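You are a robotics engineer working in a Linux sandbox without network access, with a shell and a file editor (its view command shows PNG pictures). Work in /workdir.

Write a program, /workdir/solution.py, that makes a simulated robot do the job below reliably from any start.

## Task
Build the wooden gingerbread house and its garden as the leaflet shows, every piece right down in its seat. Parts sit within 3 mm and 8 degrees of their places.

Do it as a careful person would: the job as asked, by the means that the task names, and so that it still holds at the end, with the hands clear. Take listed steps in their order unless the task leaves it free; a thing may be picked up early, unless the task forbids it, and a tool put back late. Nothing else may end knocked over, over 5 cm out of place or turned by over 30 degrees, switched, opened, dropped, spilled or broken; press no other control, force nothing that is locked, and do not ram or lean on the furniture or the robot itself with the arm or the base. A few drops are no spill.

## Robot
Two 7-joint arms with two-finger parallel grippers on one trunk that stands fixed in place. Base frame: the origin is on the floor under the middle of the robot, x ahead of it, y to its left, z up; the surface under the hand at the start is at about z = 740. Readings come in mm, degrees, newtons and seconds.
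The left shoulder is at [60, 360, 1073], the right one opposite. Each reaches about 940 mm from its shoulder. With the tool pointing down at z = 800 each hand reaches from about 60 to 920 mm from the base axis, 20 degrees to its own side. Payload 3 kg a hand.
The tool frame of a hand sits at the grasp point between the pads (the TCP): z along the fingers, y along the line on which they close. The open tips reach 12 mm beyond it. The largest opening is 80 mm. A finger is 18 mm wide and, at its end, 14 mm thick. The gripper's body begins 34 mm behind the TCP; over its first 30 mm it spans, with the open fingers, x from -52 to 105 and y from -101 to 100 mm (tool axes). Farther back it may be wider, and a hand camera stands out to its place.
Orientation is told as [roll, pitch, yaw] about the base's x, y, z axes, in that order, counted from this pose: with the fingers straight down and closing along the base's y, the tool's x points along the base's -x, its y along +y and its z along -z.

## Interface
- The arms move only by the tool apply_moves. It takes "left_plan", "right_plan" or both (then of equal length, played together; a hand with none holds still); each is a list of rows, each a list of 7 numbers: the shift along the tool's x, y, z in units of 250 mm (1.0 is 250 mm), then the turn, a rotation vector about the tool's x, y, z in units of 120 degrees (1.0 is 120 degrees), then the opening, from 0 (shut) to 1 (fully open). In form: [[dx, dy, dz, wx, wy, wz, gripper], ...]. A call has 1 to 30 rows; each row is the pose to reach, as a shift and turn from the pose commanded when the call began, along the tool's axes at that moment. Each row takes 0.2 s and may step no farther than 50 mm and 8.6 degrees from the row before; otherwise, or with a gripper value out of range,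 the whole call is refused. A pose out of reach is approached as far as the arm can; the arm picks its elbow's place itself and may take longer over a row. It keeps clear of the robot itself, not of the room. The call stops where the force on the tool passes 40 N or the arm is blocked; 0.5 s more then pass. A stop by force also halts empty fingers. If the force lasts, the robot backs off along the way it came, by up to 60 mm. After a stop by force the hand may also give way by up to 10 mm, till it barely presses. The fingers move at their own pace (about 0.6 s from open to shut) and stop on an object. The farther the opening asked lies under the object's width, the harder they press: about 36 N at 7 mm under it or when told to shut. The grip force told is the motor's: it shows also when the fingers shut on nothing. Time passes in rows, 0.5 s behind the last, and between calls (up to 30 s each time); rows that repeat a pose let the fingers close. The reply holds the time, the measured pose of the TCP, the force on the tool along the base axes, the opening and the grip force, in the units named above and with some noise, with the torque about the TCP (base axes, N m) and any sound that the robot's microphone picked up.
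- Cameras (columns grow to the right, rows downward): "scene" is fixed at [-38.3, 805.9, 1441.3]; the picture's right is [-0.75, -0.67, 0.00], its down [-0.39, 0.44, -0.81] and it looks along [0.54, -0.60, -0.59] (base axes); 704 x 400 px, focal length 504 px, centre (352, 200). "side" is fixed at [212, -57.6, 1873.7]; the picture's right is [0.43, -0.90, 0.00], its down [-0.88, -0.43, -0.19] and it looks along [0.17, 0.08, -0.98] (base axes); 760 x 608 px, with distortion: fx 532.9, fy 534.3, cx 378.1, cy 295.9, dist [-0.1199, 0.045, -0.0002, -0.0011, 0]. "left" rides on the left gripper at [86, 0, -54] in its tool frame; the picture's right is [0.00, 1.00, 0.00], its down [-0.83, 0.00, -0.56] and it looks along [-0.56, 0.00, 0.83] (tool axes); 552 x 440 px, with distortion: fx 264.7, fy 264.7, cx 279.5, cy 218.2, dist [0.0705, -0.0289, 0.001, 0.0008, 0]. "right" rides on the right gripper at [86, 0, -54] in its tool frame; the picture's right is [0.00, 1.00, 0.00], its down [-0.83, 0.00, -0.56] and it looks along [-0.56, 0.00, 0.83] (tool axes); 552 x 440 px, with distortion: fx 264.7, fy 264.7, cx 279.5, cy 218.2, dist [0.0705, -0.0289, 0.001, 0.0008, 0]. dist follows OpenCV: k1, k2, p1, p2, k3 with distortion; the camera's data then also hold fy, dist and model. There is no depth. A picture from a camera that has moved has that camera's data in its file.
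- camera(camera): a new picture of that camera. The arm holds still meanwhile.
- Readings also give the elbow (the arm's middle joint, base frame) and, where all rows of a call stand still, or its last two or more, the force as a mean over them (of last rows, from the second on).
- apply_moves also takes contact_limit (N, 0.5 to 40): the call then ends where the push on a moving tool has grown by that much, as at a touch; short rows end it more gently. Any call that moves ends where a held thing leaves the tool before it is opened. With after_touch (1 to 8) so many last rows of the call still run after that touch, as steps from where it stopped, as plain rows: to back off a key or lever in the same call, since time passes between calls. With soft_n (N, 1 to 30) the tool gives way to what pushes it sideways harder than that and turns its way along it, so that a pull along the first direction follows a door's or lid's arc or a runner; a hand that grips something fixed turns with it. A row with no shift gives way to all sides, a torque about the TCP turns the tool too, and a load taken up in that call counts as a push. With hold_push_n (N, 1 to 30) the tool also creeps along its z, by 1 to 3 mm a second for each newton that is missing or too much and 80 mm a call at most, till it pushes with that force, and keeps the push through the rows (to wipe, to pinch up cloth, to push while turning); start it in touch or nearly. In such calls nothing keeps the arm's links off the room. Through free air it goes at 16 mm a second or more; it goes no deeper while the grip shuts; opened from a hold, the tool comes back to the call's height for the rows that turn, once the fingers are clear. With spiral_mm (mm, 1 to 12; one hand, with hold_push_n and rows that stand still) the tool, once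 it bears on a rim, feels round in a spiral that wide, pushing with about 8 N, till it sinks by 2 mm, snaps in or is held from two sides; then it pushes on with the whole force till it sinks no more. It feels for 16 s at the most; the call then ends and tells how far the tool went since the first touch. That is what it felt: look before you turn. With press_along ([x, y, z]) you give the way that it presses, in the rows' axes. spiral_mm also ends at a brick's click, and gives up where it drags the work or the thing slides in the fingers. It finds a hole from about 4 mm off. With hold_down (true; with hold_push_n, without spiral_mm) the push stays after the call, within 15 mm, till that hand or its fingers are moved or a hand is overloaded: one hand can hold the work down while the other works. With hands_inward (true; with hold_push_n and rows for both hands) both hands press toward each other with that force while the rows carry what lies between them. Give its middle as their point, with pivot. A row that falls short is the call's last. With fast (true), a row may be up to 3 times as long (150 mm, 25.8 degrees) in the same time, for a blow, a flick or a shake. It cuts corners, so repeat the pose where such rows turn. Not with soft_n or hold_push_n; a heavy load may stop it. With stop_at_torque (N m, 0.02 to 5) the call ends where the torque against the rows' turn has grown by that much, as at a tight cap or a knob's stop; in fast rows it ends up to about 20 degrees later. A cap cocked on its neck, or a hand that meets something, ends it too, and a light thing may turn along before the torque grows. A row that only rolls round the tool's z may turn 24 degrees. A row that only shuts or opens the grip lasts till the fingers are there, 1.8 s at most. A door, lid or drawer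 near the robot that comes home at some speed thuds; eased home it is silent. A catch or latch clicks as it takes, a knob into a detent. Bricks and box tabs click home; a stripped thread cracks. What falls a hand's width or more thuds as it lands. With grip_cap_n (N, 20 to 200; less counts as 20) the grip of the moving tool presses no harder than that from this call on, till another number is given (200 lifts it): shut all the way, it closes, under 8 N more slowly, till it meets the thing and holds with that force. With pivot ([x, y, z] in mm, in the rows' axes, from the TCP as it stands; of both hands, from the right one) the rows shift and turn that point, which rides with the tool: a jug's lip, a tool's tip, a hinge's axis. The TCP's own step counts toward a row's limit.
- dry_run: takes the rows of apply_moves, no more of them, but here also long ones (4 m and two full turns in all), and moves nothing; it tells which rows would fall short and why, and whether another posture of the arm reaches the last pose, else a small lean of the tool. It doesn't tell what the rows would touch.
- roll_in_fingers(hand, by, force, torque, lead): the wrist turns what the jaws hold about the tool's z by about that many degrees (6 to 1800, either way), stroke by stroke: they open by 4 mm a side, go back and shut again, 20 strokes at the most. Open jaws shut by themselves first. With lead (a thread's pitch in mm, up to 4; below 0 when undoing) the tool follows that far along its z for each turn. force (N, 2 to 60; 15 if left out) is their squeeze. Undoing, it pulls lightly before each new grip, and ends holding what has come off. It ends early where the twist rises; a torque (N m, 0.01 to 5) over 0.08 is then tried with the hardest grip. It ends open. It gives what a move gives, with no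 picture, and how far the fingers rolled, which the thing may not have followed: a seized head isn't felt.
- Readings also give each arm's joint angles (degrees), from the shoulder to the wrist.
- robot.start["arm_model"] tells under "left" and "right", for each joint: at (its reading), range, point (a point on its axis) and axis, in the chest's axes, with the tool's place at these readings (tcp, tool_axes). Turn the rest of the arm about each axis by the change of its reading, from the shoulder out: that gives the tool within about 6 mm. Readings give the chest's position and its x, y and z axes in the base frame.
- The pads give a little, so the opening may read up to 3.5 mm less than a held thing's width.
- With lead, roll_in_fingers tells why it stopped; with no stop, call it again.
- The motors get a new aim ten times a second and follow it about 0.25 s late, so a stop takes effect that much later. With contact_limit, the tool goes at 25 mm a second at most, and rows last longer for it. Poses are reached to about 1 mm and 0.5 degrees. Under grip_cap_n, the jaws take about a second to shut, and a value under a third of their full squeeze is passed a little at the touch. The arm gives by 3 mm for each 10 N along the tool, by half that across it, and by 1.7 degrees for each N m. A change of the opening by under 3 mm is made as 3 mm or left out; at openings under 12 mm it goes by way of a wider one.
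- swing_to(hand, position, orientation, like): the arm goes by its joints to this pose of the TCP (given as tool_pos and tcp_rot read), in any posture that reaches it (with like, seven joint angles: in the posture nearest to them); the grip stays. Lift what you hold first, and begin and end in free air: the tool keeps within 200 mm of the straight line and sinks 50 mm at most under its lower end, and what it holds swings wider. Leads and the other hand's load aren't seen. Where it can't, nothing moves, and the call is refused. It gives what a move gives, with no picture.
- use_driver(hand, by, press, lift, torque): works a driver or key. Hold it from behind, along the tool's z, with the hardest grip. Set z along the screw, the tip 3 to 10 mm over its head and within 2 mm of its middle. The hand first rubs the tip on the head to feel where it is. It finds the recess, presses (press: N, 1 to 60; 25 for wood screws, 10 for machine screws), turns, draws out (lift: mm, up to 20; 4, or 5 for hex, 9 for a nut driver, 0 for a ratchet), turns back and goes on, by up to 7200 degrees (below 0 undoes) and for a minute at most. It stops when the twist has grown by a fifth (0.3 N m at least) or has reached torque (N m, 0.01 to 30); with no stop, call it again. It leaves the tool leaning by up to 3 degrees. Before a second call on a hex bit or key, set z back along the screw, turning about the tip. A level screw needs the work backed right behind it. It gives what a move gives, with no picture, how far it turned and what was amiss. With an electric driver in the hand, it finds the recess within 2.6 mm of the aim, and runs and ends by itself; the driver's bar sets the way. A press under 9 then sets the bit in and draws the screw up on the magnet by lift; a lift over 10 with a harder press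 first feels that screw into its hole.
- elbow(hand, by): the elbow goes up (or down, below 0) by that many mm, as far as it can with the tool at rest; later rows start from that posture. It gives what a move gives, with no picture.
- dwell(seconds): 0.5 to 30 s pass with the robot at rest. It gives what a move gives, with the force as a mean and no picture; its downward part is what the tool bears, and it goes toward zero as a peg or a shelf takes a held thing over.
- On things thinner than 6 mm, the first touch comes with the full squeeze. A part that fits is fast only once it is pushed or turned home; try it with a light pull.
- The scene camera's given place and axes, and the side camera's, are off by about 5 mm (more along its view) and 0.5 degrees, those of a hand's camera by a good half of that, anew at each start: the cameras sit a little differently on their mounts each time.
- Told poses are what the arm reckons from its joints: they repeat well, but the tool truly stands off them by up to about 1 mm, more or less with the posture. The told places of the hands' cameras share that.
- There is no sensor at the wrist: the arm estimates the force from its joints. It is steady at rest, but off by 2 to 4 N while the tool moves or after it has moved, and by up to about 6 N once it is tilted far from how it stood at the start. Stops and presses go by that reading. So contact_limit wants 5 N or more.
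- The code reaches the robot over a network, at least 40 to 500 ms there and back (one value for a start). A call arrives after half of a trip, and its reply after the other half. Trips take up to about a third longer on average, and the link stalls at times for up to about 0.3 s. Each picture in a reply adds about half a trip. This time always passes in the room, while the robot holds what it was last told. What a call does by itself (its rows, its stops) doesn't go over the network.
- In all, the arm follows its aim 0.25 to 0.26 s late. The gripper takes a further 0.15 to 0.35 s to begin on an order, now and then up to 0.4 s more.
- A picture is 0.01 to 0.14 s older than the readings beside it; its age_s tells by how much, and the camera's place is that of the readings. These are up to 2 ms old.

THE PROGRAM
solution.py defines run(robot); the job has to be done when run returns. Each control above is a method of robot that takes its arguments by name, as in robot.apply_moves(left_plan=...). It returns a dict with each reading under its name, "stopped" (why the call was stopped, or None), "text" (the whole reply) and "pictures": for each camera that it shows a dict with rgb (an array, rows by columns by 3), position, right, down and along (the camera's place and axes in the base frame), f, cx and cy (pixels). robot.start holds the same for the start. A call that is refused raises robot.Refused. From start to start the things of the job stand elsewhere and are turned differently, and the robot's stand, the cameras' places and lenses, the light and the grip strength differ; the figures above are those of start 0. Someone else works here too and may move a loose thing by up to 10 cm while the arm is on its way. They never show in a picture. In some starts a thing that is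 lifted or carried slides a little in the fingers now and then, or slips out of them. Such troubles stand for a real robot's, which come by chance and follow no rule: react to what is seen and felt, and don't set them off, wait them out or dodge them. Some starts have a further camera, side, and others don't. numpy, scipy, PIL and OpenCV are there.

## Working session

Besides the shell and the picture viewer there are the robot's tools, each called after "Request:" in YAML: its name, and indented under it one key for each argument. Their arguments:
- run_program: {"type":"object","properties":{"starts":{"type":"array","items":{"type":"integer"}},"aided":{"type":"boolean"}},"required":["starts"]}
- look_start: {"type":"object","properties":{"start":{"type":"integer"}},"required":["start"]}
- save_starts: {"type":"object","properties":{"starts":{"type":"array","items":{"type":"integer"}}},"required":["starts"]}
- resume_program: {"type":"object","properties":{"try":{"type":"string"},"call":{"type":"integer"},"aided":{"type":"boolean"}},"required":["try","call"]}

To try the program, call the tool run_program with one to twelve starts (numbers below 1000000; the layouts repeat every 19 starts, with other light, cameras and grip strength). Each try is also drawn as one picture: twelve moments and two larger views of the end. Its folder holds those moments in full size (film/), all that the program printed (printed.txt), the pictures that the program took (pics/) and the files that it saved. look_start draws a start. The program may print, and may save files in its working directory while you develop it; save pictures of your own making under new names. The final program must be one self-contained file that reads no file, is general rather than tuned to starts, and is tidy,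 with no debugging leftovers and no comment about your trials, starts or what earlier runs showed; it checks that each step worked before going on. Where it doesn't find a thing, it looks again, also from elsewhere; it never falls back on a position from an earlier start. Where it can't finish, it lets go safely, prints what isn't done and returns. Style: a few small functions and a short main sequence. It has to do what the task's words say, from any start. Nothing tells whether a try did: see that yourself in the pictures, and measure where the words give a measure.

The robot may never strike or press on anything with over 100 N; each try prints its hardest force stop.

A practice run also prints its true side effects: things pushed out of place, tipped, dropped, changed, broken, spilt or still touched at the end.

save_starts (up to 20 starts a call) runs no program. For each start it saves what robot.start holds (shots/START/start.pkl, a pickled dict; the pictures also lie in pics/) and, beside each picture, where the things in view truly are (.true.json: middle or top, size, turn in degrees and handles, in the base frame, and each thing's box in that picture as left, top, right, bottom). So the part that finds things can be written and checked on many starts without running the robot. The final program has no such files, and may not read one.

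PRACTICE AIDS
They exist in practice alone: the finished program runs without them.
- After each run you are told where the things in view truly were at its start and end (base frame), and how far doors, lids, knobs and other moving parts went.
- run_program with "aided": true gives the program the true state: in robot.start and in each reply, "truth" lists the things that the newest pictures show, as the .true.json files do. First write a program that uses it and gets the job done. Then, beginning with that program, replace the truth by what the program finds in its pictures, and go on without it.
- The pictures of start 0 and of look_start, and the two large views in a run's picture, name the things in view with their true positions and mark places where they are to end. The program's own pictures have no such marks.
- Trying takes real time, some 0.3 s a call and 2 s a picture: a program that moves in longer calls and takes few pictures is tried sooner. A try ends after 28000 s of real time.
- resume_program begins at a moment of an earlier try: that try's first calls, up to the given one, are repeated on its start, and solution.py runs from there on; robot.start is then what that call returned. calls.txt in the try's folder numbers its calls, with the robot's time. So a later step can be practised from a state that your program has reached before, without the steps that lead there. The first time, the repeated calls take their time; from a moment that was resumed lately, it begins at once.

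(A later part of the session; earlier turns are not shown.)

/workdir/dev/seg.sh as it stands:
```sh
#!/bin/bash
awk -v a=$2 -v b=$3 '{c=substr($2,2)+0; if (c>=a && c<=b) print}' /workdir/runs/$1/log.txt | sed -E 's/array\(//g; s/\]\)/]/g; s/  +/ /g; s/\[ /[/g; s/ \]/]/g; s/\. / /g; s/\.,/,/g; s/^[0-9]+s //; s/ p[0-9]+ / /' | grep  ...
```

View /workdir/runs/030_start35/film.png

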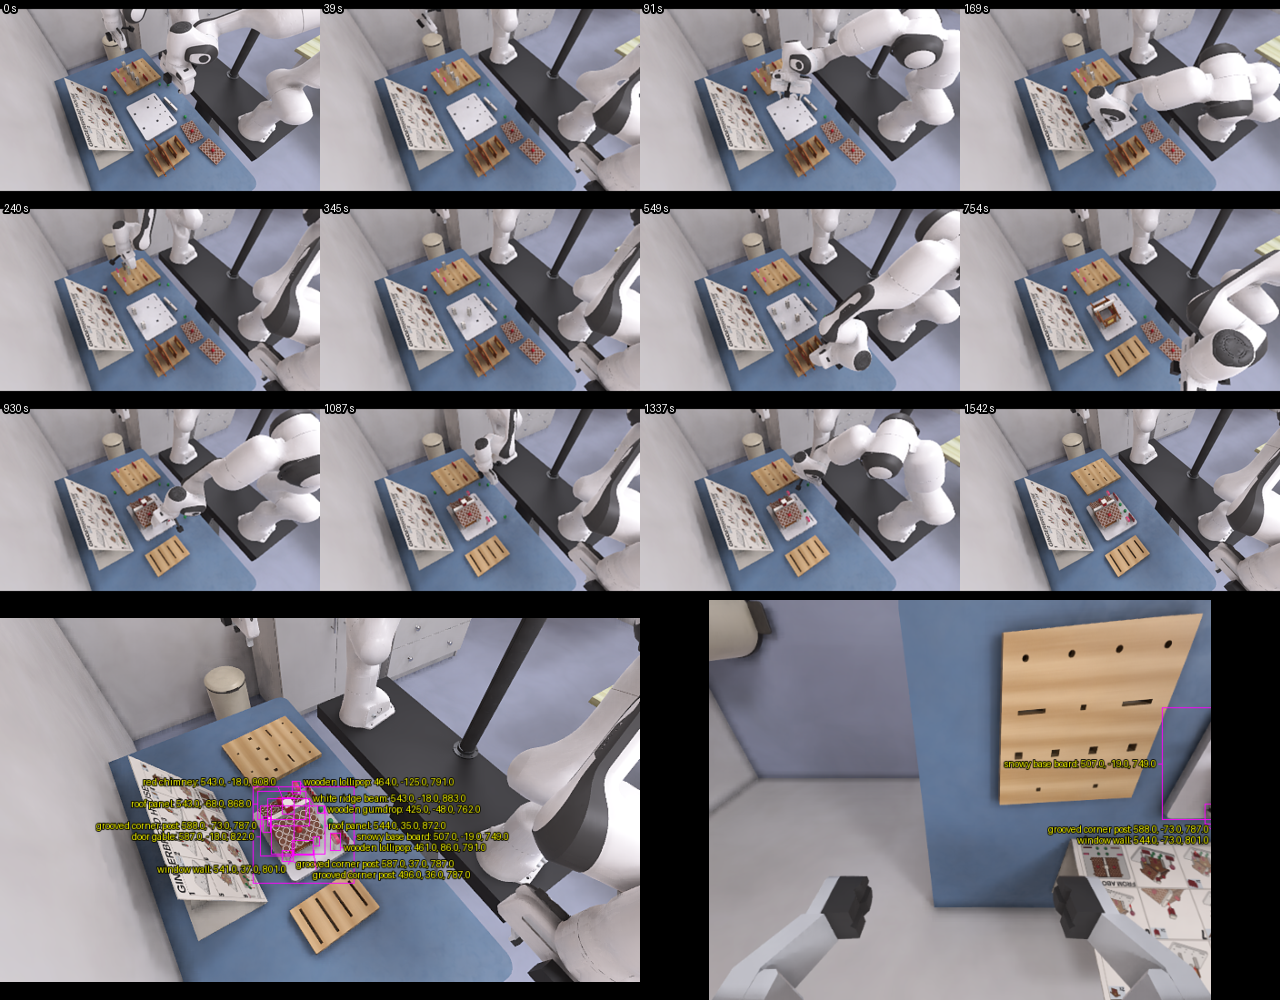

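```bash
cd /workdir/dev; sed -n 60,120p dbg.py; cat p3_vision.py
```

```text
    f=sorted(glob.glob(f'/workdir/runs/{run}/state*.pkl')); f=f[0] if call is None else [x for x in f if int(x[-8:-4])<=call][-1]
    site=restore(Site(Dry(run)),pickle.load(open(f,'rb'))); site.park=lambda h:0; return site
def views_in(run,site,calls,R=None):
    R=R or replies(run); out=[]
    for c in calls:
        name,k,r=R[c-1]; side=k['camera']; h=site.hands[side=='right']
        last=[x[2] for x in R[:c] if x[0] in('apply_moves','swing_to')][-1]; h.load=None; h.read(last)
        p=dict(r['pictures'][side]); p['rgb']=cv2.imdecode(p['rgb'],1); out.append(View(p,h))
    return out
# ---------------------------------------------------------------- pictures

def chroma(rgb):
    logs = np.log(rgb.astype(np.float32) + 12)
    return logs[..., ::2] - logs[..., 1:2]


class View:
    """A picture of a hand's camera, with the pose and the opening of that hand."""

    def __init__(self, picture, hand):
        self.hand, self.width = hand, hand.width
        self.image = cv2.GaussianBlur(picture['rgb'].astype(np.float32), (0, 0), 0.7)
        self.size = np.array(self.image.shape[1::-1])
        self.focal = np.array([picture['f'], picture['fy']], np.float32)
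        self.centre = np.array([picture['cx'], picture['cy']], np.float32) - 0.5
        self.distortion = np.array(picture['dist'], np.float32)
        axes = Rotation.from_matrix(np.c_[picture['right'], picture['down'], picture['along']]).as_matrix()
        self.tool = hand.offset @ pose(picture['position'], axes) @ inverse(MOUNT)

    @property
    def camera(self):
        return self.tool @ self.hand.mount

    def colours(self):
        """For each pixel and colour, 100 for a match down to -100 for none."""
        tints = chroma(self.image) - self.hand.tint.astype(np.float32)
        offs = [np.linalg.norm(tints - row[:2], axis=2) / row[2] for row in CHROMAS.astype(np.float32)]
        return np.dstack([(200 / (1 + off ** 4) - 100).astype(np.int8) for off in [*offs, self.image.max(2) / 80]])

    def grain(self):
        """For each pixel, a complex number with twice the angle of its gradient, and a size of 1 at a clear edge."""
        slopes = cv2.Sobel(self.image, -1, 1, 0, scale=1 / 8) + 1j * cv2.Sobel(self.image, -1, 0, 1, scale=1 / 8)
        grain = (slopes ** 2).sum(2) / ((np.abs(slopes) ** 2).sum(2) + 40)
        return cv2.GaussianBlur(grain.real, (0, 0), 1) + 1j * cv2.GaussianBlur(grain.imag, (0, 0), 1)

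    def project(self, points):
        """Pixels of points in the camera's frame."""
        depth = np.maximum(points[..., 2], 1e-3)
        x, y = np.clip(points[..., 0] / depth, -1.6, 1.6), np.clip(points[..., 1] / depth, -1.6, 1.6)
        k1, k2, p1, p2, k3 = self.distortion
        r2 = x * x + y * y
        radial = 1 + r2 * (k1 + r2 * (k2 + r2 * k3))
        bent = np.stack([x * radial + 2 * p1 * x * y + p2 * (r2 + 2 * x * x),
                         y * radial + 2 * p2 * x * y + p1 * (r2 + 2 * y * y)], -1)
        return (bent * self.focal + self.centre).astype(np.float32)

    def rays(self, pixels):
        """The directions in the base frame that the pixels look along, each 1 mm deep."""
        flat = cv2.undistortPoints(((pixels - self.centre) / self.focal)[:, None], np.eye(3), self.distortion)[:, 0]
        return np.c_[flat, np.ones(len(flat))] @ self.camera[:3, :3].T

    def meet(self, pixels, height):
        """The points at this height that the pixels show."""
        rays, eye = self.rays(pixels), self.camera[:3, 3]
        return eye + rays * ((height - eye[2]) / np.minimum(rays[:, 2], -1e-3))[:, None]

    def framed(self, pixels, border=4):
        return ((pixels > border) & (pixels < self.size - 1 - border)).all(-1)

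    def entries(self, points, others, fingers=True):
        """For each of the other things and the hand's parts, how far along the way to each point it is met."""
        hand = [(FINGER, self.tool @ frame) for frame in finger_frames(self.width)] + [(PALM_FACE, self.tool)]
        shares = [np.ones(len(points))]
        for solids, frame, margin in [(*o, -0.15) for o in others] + [(*o, 0.7) for o in hand * fingers]:
            shares.append(solids.entry((inverse(frame) @ self.camera)[:3, 3], apply(inverse(frame), points), margin))
        return np.array(shares)

    def shows(self, points, others=(), fingers=True):
        """Tells which points lie in the picture, clear of the hand and of other things."""
        seen = self.framed(self.project(apply(inverse(self.camera), points)))
        seen[seen] = self.entries(points[seen], others, fingers).min(0) >= 1
        return seen


class Evidence:
    """A view together with what the known things hide in it and what they account for."""

    def __init__(self, view, others=(), fingers=True):
        self.view = view
        grid = np.stack(np.meshgrid(*[np.arange(1.5, size + 2, 4) for size in view.size]), -1)
        shares = view.entries(view.camera[:3, 3] + 2000 * view.rays(grid.reshape(-1, 2)), others, fingers)
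        self.depth = 2000 * shares.min(0).reshape(grid.shape[:2])
        nearest = shares.argmin(0).reshape(grid.shape[:2])
        self.colour = np.array([-1] + [shape.colour for shape, _ in others] + [-1] * 3)[nearest]
        self.printed = np.isin(nearest, [k for k, (shape, _) in enumerate(others, 1) if shape is SHAPES['leaflet']])
        known = np.kron(self.printed, np.ones((4, 4), np.uint8))[:view.size[1], :view.size[0]].copy()
        for shape, frame in others:
            edges = shape.edges[facing_edges(shape, frame, view)]
            at, seen, _ = self.sample(apply(inverse(view.camera) @ frame, edges))
            known[at[0][seen], at[1][seen]] = 1
        self.known_edges = cv2.dilate(known, np.ones((5, 5)))
        fresh = view.grain * (1 - np.float32(0.85) * self.known_edges)
        real, imaginary = (cv2.GaussianBlur(half, (0, 0), 4)[2::4, 2::4] for half in (fresh.real, fresh.imag))
        self.haze = (real + 1j * imaginary) / (np.hypot(real, imaginary) + 0.15)

    def sample(self, points):
        """The rows and columns of points in the camera's frame, whether they show, and whether a thing hides them."""
        pixels = self.view.project(points)
        column, row = np.moveaxis(np.clip(pixels + 0.5, 0, self.view.size - 1).astype(int), -1, 0)
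        depth = self.depth[row // 4, column // 4]
        framed, clear = self.view.framed(pixels), points[..., 2] < depth + 6
        return (row, column), framed & clear, framed & ~clear & (depth > 110)

    def colour_match(self, at, colours):
        match = self.view.colours[(*at, colours)] / np.float32(100)
        coarse = at[0] // 4, at[1] // 4
        return np.where((self.colour[coarse] == colours) | self.printed[coarse], np.minimum(match, 0.3), match)

    def grain(self, at, rough):
        if rough:
            return self.haze[at[0] // 4, at[1] // 4]
        return self.view.grain[at] * (1 - np.float32(0.7) * self.known_edges[at])

    def edge_spots(self, colour, count):
        """Pixels at random on unexplained edges of this colour, and for each another one along the edge."""
        tinted = cv2.dilate(np.uint8(self.view.colours[..., colour] > 0), np.ones((3, 3))) > 0
        rows, columns = np.nonzero(tinted & (np.abs(self.view.grain) > 0.35) & (self.known_edges == 0))
        spots = np.c_[columns, rows][self.depth[rows // 4, columns // 4] > 110]
        spots = np.r_[spots, [self.view.size // 2]]
        _, cells, crowds = np.unique(spots // 48 @ (1, 99), return_inverse=True, return_counts=True)
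        spots = RANDOM.choice(spots, count, p=crowds[cells] ** -0.5 / (crowds ** 0.5).sum())
        along = 1j * np.sqrt(self.view.grain[spots[:, 1], spots[:, 0]]) * RANDOM.choice([-3, 3], count)
        return spots, spots + np.c_[along.real, along.imag]


# ---------------------------------------------------------------- fitting shapes to edges

def facing_edges(shape, frame, view):
    """Numbers of the shape's edge points that are turned toward the camera or lie on the outline."""
    rays = unit(shape.edges - (inverse(frame) @ view.camera)[:3, 3])
    left, right = dot(shape.left, rays), dot(shape.right, rays)
    sharp = (dot(shape.left, shape.right) < 0.85) | (shape.signs != 0)
    facing = np.minimum(left, right) < np.where(shape.signs != 0, -0.25, 0)
    return np.flatnonzero(np.where(sharp, facing & (np.abs(dot(shape.tangents, rays)) < 0.97), left * right < 0))


def visible_edges(shape, frame, view, others=()):
    index = facing_edges(shape, frame, view)
    return index[view.shows(apply(frame, shape.edges[index]), [(shape, frame), *others], shape is not PADS)]


def match_edges(shape, frame, view, index, reach):
    """Looks across each edge point for the picture's edge, up to reach pixels away.

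    Gives the points and their cross directions in the shape's frame, the mm to a pixel,
    the offsets found in pixels and a weight for each.
    """
    to_camera = inverse(view.camera) @ frame
    points, sums = shape.edges[index], shape.left[index] + shape.right[index]
    rays = unit(points - inverse(to_camera)[:3, 3])
    smooth = (dot(shape.left, shape.right)[index] >= 0.85) & (shape.signs[index] == 0)
    outward = sums - rays * dot(sums, rays)[:, None]
    across = unit(np.where(smooth[:, None], outward, np.cross(rays, shape.tangents[index])))
    seen = apply(to_camera, points)
    pixels = view.project(seen)
    stride = view.project(seen + 0.2 * across @ to_camera[:3, :3].T) - pixels
    scale = 0.2 / (np.linalg.norm(stride, axis=1) + 1e-9)
    offsets = np.arange(-reach - 1, reach + 1.1, 0.5, dtype=np.float32)
    maps = pixels[:, None] + unit(stride)[:, None] * offsets[:, None]
    profile = cv2.remap(view.image, maps.astype(np.float32), None, cv2.INTER_CUBIC, borderMode=cv2.BORDER_REPLICATE)
    change = profile[:, 2:] - profile[:, :-2]
    slope = np.linalg.norm(change, axis=2)
    before, peak, after = slope[:, :-2], slope[:, 1:-1], slope[:, 2:]
    allowed = (peak >= before) & (peak > after) & (shape.signs[index, None] * change[:, 1:-1].sum(2) <= 0)
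    strength = peak ** 2 / (peak ** 2 + 8.0 ** 2) * allowed
    strongest = np.argmax(strength * peak ** 0.25 * np.exp(-(offsets[2:-2] / reach) ** 2), axis=1)
    at = np.arange(len(strongest)), strongest
    fraction = (after[at] - before[at]) / (2 * (2 * peak[at] - before[at] - after[at]) + 1e-6)
    return points, across, scale, offsets[2:-2][strongest] + 0.5 * np.clip(fraction, -1, 1), strength[at]


def edge_equations(shape, frame, view, index, reach):
    """Weighted linear equations for the twist, in the shape's frame, that lays its edges on the picture's."""
    points, across, scale, offsets, strength = match_edges(shape, frame, view, index, reach)
    noise, spacing = 0.3 + 0.25 * reach, np.minimum(1, shape.steps[index] / scale / 3)
    weight = np.sqrt(strength / (1 + (offsets / (0.35 * reach)) ** 2) ** 2 * spacing) / noise
    rows = np.c_[across, np.radians(np.cross(points, across))] / scale[:, None]
    return rows * weight[:, None], offsets * weight, strength * (np.abs(offsets) < 1.2)


def adjoint(frame):
    """Turns a twist told in this frame into the same twist told in the outer one."""
    rotation = frame[:3, :3]
    return np.block([[rotation, np.radians(np.cross(frame[:3, 3], rotation.T).T)], [np.zeros((3, 3)), rotation]])


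def fit(shape, guess, views, spread, axes=None, others=(), reaches=(6, 6, 4, 3, 2, 1.5, 1.5, 1.5), start=None):
    """Fits a shape's pose to the edges in the views.

    The pose may differ from the guess by about spread: three shifts and three turns, told in the frame
    axes. Gives the pose and the share of the shape's edges that were found.
    """
    axes = pose(apply(guess, shape.middle)) if axes is None else axes
    six = np.zeros(6) if start is None else twist(inverse(axes) @ start @ inverse(guess) @ axes)
    for turn_number, reach in enumerate(reaches):
        frame = axes @ untwist(six) @ inverse(axes) @ guess
        if turn_number % 3 == 0:
            indices = [visible_edges(shape, frame, view, others) for view in views]
        parts = [edge_equations(shape, frame, view, index, reach)
                 for view, index in zip(views, indices) if len(index) > 3]
        if not parts:
            return guess, 0.0
        rows, values, found = map(np.concatenate, zip(*parts))
        rows = rows @ adjoint(inverse(frame) @ axes @ shift(*six[:3]))
        prior = 1 / np.square(spread)
        six = six + np.linalg.solve(rows.T @ rows + np.diag(prior), rows.T @ values - prior * six)
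    return axes @ untwist(six) @ inverse(axes) @ guess, found.sum() / (len(found) + 8)


def best(results):
    """Of results that each hold a pose and its score, the one with the highest score."""
    return max(results, key=lambda result: result[1])


# ---------------------------------------------------------------- searching for shapes

def jittered(frames, pivot, spread, count):
    """Copies of the poses, each shifted and turned at random about that point of it."""
    frames = np.repeat(frames, count, axis=0)
    six = RANDOM.normal(size=(len(frames), 6)) * spread * (np.arange(len(frames)) % count > 0)[:, None]
    pivots = frames[:, :3, :3] @ pivot + frames[:, :3, 3]
    frames[:, :3, :3] = Rotation.from_rotvec(six[:, 3:], degrees=True).as_matrix() @ frames[:, :3, :3]
    frames[:, :3, 3] = pivots + six[:, :3] - frames[:, :3, :3] @ pivot
    return frames


def likeness(shape, frames, evidence, detail=90, rough=False):
    """How well the shape's colours and edges match the evidence, at each of many poses: 2.5 at best."""
    if len(frames) * detail > 60000:
        return np.concatenate([likeness(shape, half, evidence, detail, rough) for half in np.array_split(frames, 2)])
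    faces = np.linspace(0, len(shape.points) - 1, detail).astype(int)
    edges = np.linspace(0, len(shape.edges) - 1, 2 * detail).astype(int)
    sharp = (dot(shape.left, shape.right)[edges] < 0.85) | (shape.signs[edges] != 0)
    sums = np.zeros((4, len(frames)))
    for shown in evidence:
        view = shown.view
        local = (inverse(view.camera) @ frames).astype(np.float32)
        near = view.framed(view.project(local[:, :3, :3] @ shape.middle + local[:, :3, 3]), -shape.radius / 2)
        rotations, origins = local[near, :3, :3].transpose(0, 2, 1), local[near, None, :3, 3]

        def turned(vectors):
            return vectors.astype(np.float32) @ rotations

        points = turned(shape.points[faces]) + origins
        at, seen, hidden = shown.sample(points)
        weight = np.maximum(-dot(points, turned(shape.normals[faces])) / np.abs(points[..., 2] + 1e-3), 0)
        match = shown.colour_match(at, shape.colours[faces])
        sums[:2, near] += dot(weight, seen * match), dot(weight, seen + 0.6 * hidden)
        points, tangents = turned(shape.edges[edges]) + origins, turned(shape.tangents[edges])
        at, seen, hidden = shown.sample(points)
        left, right = dot(points, turned(shape.left[edges])) < 0, dot(points, turned(shape.right[edges])) < 0
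        weight = np.where(left != right, 1, 0.5 * (sharp & left))
        along = tangents[..., :2] * points[..., 2:] - points[..., :2] * tangents[..., 2:]
        doubled = (along[..., 0] - 1j * along[..., 1]) ** 2
        match = -(shown.grain(at, rough) * doubled).real / (np.abs(doubled) + 1e-6)
        sums[2:, near] += dot(weight, seen * match), dot(weight, seen + 0.6 * hidden)
    return sums[0] / (sums[1] + detail / 16) + 1.5 * sums[2] / (sums[3] + detail / 9)


def climb(shape, frames, evidence, spread, keep=40, rounds=6):
    """Improves the likeliest of many poses by ever smaller random steps; gives them best first."""
    frames = frames[np.argsort(-likeness(shape, frames, evidence, 14, spread[0] > 3))[:40 * keep]]
    frames = frames[np.argsort(-likeness(shape, frames, evidence, 45, spread[0] > 3))]
    cells = np.c_[(frames[:, :3, :3] @ shape.middle + frames[:, :3, 3]) / (4 * spread[0]), 3 * frames[:, 2, 2]]
    distinct = np.unique(np.c_[cells.round(), np.arange(len(frames)) % 2], axis=0, return_index=True)[1]
    frames = frames[np.sort(distinct)[:keep]]
    for scale in np.geomspace(1, 0.1, rounds):
        brood = jittered(frames, shape.middle, scale * np.asarray(spread), 16)
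        scores = likeness(shape, brood, evidence, 60, scale * spread[0] > 2).reshape(-1, 16)
        order = np.argsort(-scores.max(1))[:max(8, int(keep * (0.2 + scale)))]
        frames = brood[16 * order + scores.argmax(1)[order]]
    return frames


def placed(rotations, points, where):
    """Poses with these rotations that bring the points to where they are seen."""
    frames = np.tile(pose(), (len(rotations), 1, 1))
    frames[:, :3, :3], frames[:, :3, 3] = rotations, where - dot(rotations, points[:, None])
    return frames


def resting_guesses(shape, rest, shown, count):
    """Poses at random in which the shape, resting as told, lays one of its level edges on an edge of its colour."""
    picks = RANDOM.choice(np.flatnonzero(np.abs(shape.tangents @ rest[2, :3]) < 0.2), count)
    points, tangents = apply(rest, shape.edges[picks]), shape.tangents[picks] @ rest[:3, :3].T
    here, ahead = (shown.view.meet(pixels, points[:, 2]) for pixels in shown.edge_spots(shape.colour, count))
    yaws = np.arctan2(*(ahead - here).T[1::-1]) - np.arctan2(tangents[:, 1], tangents[:, 0])
    return placed(Rotation.from_rotvec(yaws[:, None] * Z).as_matrix(), points, here) @ rest


def tumbled_guesses(shape, shown, count):
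    """Poses at random in which the shape, turned anyhow, lays one of its edges on an edge of its colour."""
    picks = RANDOM.choice(np.flatnonzero(shape.signs == 0), count)
    spots, ahead = shown.edge_spots(shape.colour, count)
    normals = unit(np.cross(shown.view.rays(spots), shown.view.rays(ahead)))
    rotations = Rotation.from_quat(RANDOM.normal(size=(count, 4)))
    tangents = rotations.apply(shape.tangents[picks])
    aligned = Rotation.from_rotvec(unit(np.cross(normals, tangents)) * np.arcsin(dot(normals, tangents))[:, None])
    rotations = (aligned * rotations).as_matrix()
    perched = RANDOM.random(count) < 0.2
    levels = TABLE_Z + np.where(perched, RANDOM.uniform(0, 140, count), RANDOM.choice([0, DECK], count))
    heights = levels + dot(rotations[:, 2], shape.edges[picks]) - (rotations[:, 2] @ shape.corners.T).min(1)
    return placed(rotations, shape.edges[picks], shown.view.meet(spots, heights))


def calibrate(hand, views, shape, guess):
    """Refines where the hand's camera sits, from the pads and a deck seen from many sides; gives the deck's pose."""
    spread = np.r_[[5, 5, 5, 0.5, 0.5, 0.5], [9, 9, 1, 0.03, 0.03, 3], [0.3, 0.3, 0.3, 0.03, 0.03, 0.03] * len(views)]
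    errors, mount = np.zeros(len(spread)), hand.mount
    for reach in (8, 6, 4, 3, 2, 1.5, 1.5, 1.5):
        matrix, vector, sixes = np.diag(spread ** -2.0), -errors / spread ** 2, errors.reshape(-1, 6)
        for k, view in enumerate(map(copy.copy, views), 2):
            view.tool = view.tool @ untwist(sixes[k])
            for target, frame in ((shape, guess @ untwist(sixes[1])), (PADS, view.tool)):
                index = visible_edges(target, frame, view)
                if len(index) > 10:
                    rows, values, _ = edge_equations(target, frame, view, index, reach)
                    full = np.zeros((len(rows), len(sixes), 6))
                    full[:, 0] = -rows @ adjoint(inverse(frame) @ view.tool)
                    if target is shape:
                        full[:, 1], full[:, k] = rows, full[:, 0]
                    full, weight = full.reshape(len(rows), -1), 1 if target is shape else 2 / len(views)
                    matrix, vector = matrix + weight * full.T @ full, vector + weight * full.T @ values
        errors = errors + np.linalg.solve(matrix, vector)
        hand.mount = untwist(errors[:6]) @ mount
    return guess @ untwist(errors[6:12])


def find_pads(hand, views):
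    """Finds roughly where the hand's camera sits, from the pads of the open fingers; also the table's tint."""
    tints = np.concatenate([chroma(view.image[:280:4, ::4]).reshape(-1, 2) for view in views])
    blueness = tints[:, 1] - tints[:, 0]
    hand.tint = np.median(tints[blueness > np.percentile(blueness, 92) - 0.12], axis=0)
    view = copy.copy(views[0])
    view.image = np.mean([other.image for other in views], axis=0)
    guesses = jittered(view.tool[None], np.zeros(3), [5, 5, 5, 0, 0, 0], 3000)
    frames = climb(PADS, guesses, [Evidence(view, fingers=False)], [1.5, 1.5, 1.5, 0, 0, 0], 20)
    hand.mount = inverse(frames[0]) @ view.camera


def table_bounds(views):
    """The least and the greatest x and y at which the views show the table's top."""
    points = []
    for view in views:
        plain = np.linalg.norm(chroma(view.image[::4, ::4]) - view.hand.tint, axis=2) < 0.07
        pixels = 4 * np.argwhere(cv2.erode(plain.astype(np.uint8), np.ones((3, 3))))[:, ::-1]
        points += [view.meet(pixels, TABLE_Z)[:, :2]] if len(pixels) else []
    return np.percentile(np.concatenate(points), [0.2, 99.8], axis=0)
```

```bash
cd /workdir/dev; ./seg.sh 030_start35 529 2000 'follow|load|refit' 170; echo; ./seg.sh 030_start36 406 2000 'follow|load|refit' 170
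```

```text
c529 left roof 0.92 1 [-0.73 0.16 0.51 0.14 0.05 -0.21] 
c530 LEG chimney right 0.0 24 0.25 [0 0 30 0 -0 0.] goal 
c541 gripped chimney 23.5 [0.32 0.1 -0.27 0.14 -0.24 -0.05] 
c553 pushed chimney True [0.93 0.39 -1.36 0.01 -0.16 0.08] 
c557 left chimney 0.72 1 [0.1 -0.04 0 0.24 -0.3 0.05] 
c561 LEG lollipop left 0.2 10 0.25 [0 0 67 0 -10 0.] goal 
c573 gripped lollipop 9.7 [0.17 0.02 -0.87 -0.34 0.17 -0.25] 
c587 pushed lollipop True [-0.41 0.94 -0.2 0.09 -0.06 0.33] 
c591 left lollipop 0.77 1 [-0.02 -0.66 0.08 -0.1 0.39 -0.24] 
c594 LEG lollipop right 0.2 10 0.25 [0 0 67 0 -10 0.] goal 
c605 gripped lollipop 9.6 [-0.03 0.04 -0 0.15 0.05 -0.06] 
c618 pushed lollipop True [-0.44 0.16 0.45 -0.09 0.05 0.08] 
c622 left lollipop 0.9 1 [0.04 0.36 0.17 0.03 0.07 -0.1] 
c626 LEG gumdrop left 10.1 18 0.25 [0 0 16.68 0 -37 0.] goal 
c638 gripped gumdrop 16.9 [0.27 -0.37 -0.25 -0.07 -0.03 0.1] 
c640 stop apply_moves stopped in row 5 (left hand): the held thing left the tool; the commanded pose is now the measured one [-1.4, 2.2, -1.7] 
c640 TROUBLE the gumdrop slipped out of the fingers 
c660 search gumdrop [([294, -159, 756.], 1.0, 0.98), ([294, -159, 756.], 1.0, 0.96), ([294, -159, 756.], 1.0, 0.94), ([294, -159, 755.], 1.0, 0.94)] #230
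c678 search gumdrop [([294, -159, 756.], 1.0, 0.86), ([294, -159, 755.], 1.0, 0.85), ([294, -159, 755.], 1.0, 0.85), ([294, -159, 756.], 1.0, 0.84)] #232
c681 LEG gumdrop left 10.1 18 0.25 [0 0 16.68 0 -37 0.] goal 
c693 gripped gumdrop 16.9 [-0.39 -0.57 -0.01 -0.01 0.23 -0.14] 
c705 pushed gumdrop False [-0.49 0.21 11.42 0.28 -0.01 0.42] 
c706 felt gumdrop [0.17 -0.07 11.12 0.12 -0.01 0.1] 
c714 pushed gumdrop True [-0.92 -0.03 -0.34 -0.27 0.07 0.09] 
c718 left gumdrop 0.81 1 [0.01 -0.08 0.01 -0.26 0.1 -0.06] 
c723 LEG gumdrop right 9.3 18 0.25 [0 0 16.68 0 -37 0.] goal 
c734 gripped gumdrop 16.8 [0.41 0.06 -0.41 0.3 0.13 0.2] 
c745 pushed gumdrop False [-0.68 -0.78 11.78 0.05 0.17 0.17] 
c746 felt gumdrop [-0.16 -0.68 11.47 0.13 0.07 0.13] 
c752 pushed gumdrop False [-0.12 0.35 11.76 -0.34 -0 -0.01] 
c753 felt gumdrop [0.3 0.46 11.46 -0.18 -0.1 -0.09] 
c754 stop apply_moves stopped in row 5 (right hand): it sank and bears again, or is held from two sides; the commanded pose is now the measured one [1.1, -0.8, 0.0] 
c754 spiral t: 1225.1 | left_tool_pos: [399.6, 540.9, 1079.9] | left_tcp_rot: [-0.1, 0.0, -0.2] | left_ft_force: [-2.2, -1.0, -0.2] | left_mean force: [-2.2, -1.48, -0.31
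c754 felt gumdrop [1.85 -0.43 -1.04 0.14 -0.5 -0.15] 
c771 left gumdrop 0.88 5 [0.22 -0.15 0.07 0.44 0.12 0.22] 
c772 LEG gumdrop right 2.1 18 0.25 [0 0 15.96 0 -20 0.] goal 
c783 gripped gumdrop 16.8 [0.12 -0.07 -0.1 0.05 -0.07 0.05] 
c797 pushed gumdrop True [0.61 -0.03 0.05 0.14 -0.05 -0.2] 
c801 left gumdrop 0.76 1 [0.1 -0.11 -0 0.11 0.07 0.] 
c805 LEG gumdrop left 2.3 18 0.25 [0 0 15.96 0 -20 0.] goal 
c817 gripped gumdrop 16.9 [-0.02 0.31 0.39 0.06 0.01 0.05] 
c831 pushed gumdrop True [-0.13 -0.28 -0 0.1 -0.33 0.08] 
c835 left gumdrop 0.78 1 [0.39 -0.58 -0 0.07 0.02 0.17] 
c840 LEG fence right 3.7 56 0.25 [0 0 18 -19.61 19.61 88.44] goal 
c851 gripped fence 55.5 [-0.39 0.37 -0.43 -0.03 -0.22 -0.13] 
c865 pushed fence True [-0.16 -0.01 0.02 0.2 -0.07 0.01] 
c869 left fence 0.82 1 [-0.22 0.78 -0 0.59 -0.25 -0.24] 
c870 LEG fence right 4.4 56 0.25 [0 0 29 -16.48 16.48 88.9] goal 
c882 gripped fence 55.4 [0 -0.59 -0.34 -0.28 0.04 0.06] 
c895 pushed fence True [-0.29 0.12 0.66 0.04 -0.14 -0.05] 
c899 left fence 0.78 1 [-0.22 0.42 0 0.52 -0.27 -0.04] 
c942 END cpu 335.21 wall 1519.09 rss 632 

c406 left roof 0.81 1 [0.79 0.56 0.56 0.2 0.11 -0.1] 
c411 LEG chimney right 5.3 29 20.0 [-3.13 0.75 28.97 -13.57 -85.19 14.58] spot 
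c422 gripped chimney 24.1 [-0.17 -0.41 0.37 0.2 0.05 -0.28] 
c434 LEG chimney right 5.8 24 2 [-6.48 0 29.77 -0 -46.02 0.] goal 
c445 gripped chimney 23.4 [0.18 -0.38 0.09 0.01 0.05 -0.16] 
c459 pushed chimney True [1.01 0.42 -0.3 -0.04 -0.09 -0.13] 
c464 left chimney 0.73 1 [0.06 0 0 -0.29 0.97 0.1] 
c465 LEG lollipop right 4.1 10 0.25 [0 0 67 0 -0 0.] goal 
c477 gripped lollipop 9.4 [-0.3 0.16 -0.08 0.3 -0.18 -0.1] 
c490 pushed lollipop True [-0.17 -0.51 -0.32 0.04 0.15 0.04] 
c501 left lollipop 0.79 3 [0.1 -0.24 1.48 -1.99 0.1 0.75] 
c502 LEG lollipop right 0.2 10 0.25 [0 0 67 0 -10 0.] goal 
c513 gripped lollipop 9.4 [0.17 0.26 -0.13 0.21 -0.03 0.11] 
c524 pushed lollipop False [0.03 0.37 12.95 0.11 -0.15 -0.1] 
c525 felt lollipop [-0.07 -0.55 2.55 0.11 -0.25 -0.1] 
c530 left lollipop 0.81 1 [-0.04 0.3 0.44 0.05 0.52 -0.17] 
c531 LEG gumdrop right 14.1 18 0.25 [0 0 13.5 0 -0 0.] hole 
c542 gripped gumdrop 16.8 [-0.34 0.16 0.21 0.02 0.04 0.32] 
c554 pushed gumdrop True [0.19 -0.47 -0.43 -0.03 -0.26 -0.14] 
c558 left gumdrop 0.75 1 [0.15 -0.37 -0 -0.12 0.11 -0.05] 
c561 LEG gumdrop left 9.6 18 0.25 [0 0 16.67 0 -40 0.] goal 
c573 gripped gumdrop 16.6 [-0.12 -0.02 -0.15 0.04 -0.05 0.] 
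c586 pushed gumdrop True [-0.07 0.43 -0.69 -0.21 -0.05 -0.16] 
c602 left gumdrop 0.77 5 [0.39 0.22 0.02 -0.14 -0.46 -0.04] 
c603 LEG gumdrop left 9.4 18 0.25 [0 0 16.68 0 -37 0.] goal 
c614 gripped gumdrop 16.6 [-0.02 0.26 -0.07 -0.09 -0.07 0.2] 
c626 pushed gumdrop False [-0.69 0.49 11.74 0.22 0.17 -0.24] 
c627 felt gumdrop [0.12 0.86 11.64 0.3 0.27 -0.18] 
c634 pushed gumdrop True [-0.15 0.05 -0.53 -0.24 -0.04 -0.14] 
c656 left gumdrop 0.82 7 [0.29 0.39 -0 0.17 -0.24 0.29] 
c659 LEG gumdrop right 2.9 18 0.25 [0 0 15.96 0 -20 0.] goal 
c670 gripped gumdrop 16.6 [-0.06 -0.07 0.49 -0.01 -0.11 -0.04] 
c682 pushed gumdrop False [-0.86 1.17 10.9 -0.13 -0.02 -0.25] 
c683 felt gumdrop [-0.67 1.27 10.91 0.06 0.08 -0.18] 
c689 pushed gumdrop False [-0.55 0.12 11.66 -0.09 -0.01 0.21] 
c690 felt gumdrop [-0.99 0.87 11.66 0.01 -0.01 0.25] 
c691 stop apply_moves stopped in row 5 (right hand): it sank and bears again, or is held from two sides; the commanded pose is now the measured one [-1.4, 0.1, 2.0] 
c691 spiral t: 1130.2 | left_tool_pos: [399.8, 540.1, 1079.7] | left_tcp_rot: [-0.1, 0.1, 0.0] | left_ft_force: [0.3, -0.2, 0.1] | left_mean force: [0.42, 0.08, -0.21] | 
c691 felt gumdrop [1.83 -0.15 -0.42 0.48 0.49 0.22] 
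c695 left gumdrop 0.81 1 [0.28 0.09 0 -0.02 0.1 -0.09] 
c696 LEG gumdrop right 3.6 18 0.25 [0 0 15.96 0 -20 0.] goal 
c708 gripped gumdrop 16.8 [-0.27 0.04 0.06 -0.07 0.07 -0.08] 
c720 pushed gumdrop False [0.26 0.36 10.57 -0.18 0.19 0.05] 
c721 felt gumdrop [0.16 0.34 2.87 -0.08 0.19 0.08] 
c726 left gumdrop 0.82 1 [0.25 0.33 0 0.08 0.14 0.02] 
c731 LEG fence left 3.9 56 0.25 [0 0 18 -19.61 19.61 88.44] goal 
c743 gripped fence 55.5 [0.18 -0.16 0.05 0.09 -0.14 -0.26] 
c756 pushed fence True [-0.5 0.22 0.44 0.03 -0.12 -0.03] 
c760 left fence 0.72 1 [-0.14 0.49 0 0.54 -0.01 0.26] 
c763 LEG fence right 4.4 56 0.25 [0 0 29 -16.48 16.48 88.9] goal 
c775 gripped fence 55.2 [-0.04 -0.09 -0.02 0.08 0.04 0.09] 
c788 pushed fence True [0.13 -0.29 0.54 0.06 -0.01 0.11] 
c792 left fence 0.84 1 [0.2 0.6 -0 0.42 0.2 0.12] 
c829 END cpu 263.21 wall 1380.35 rss 612 
```

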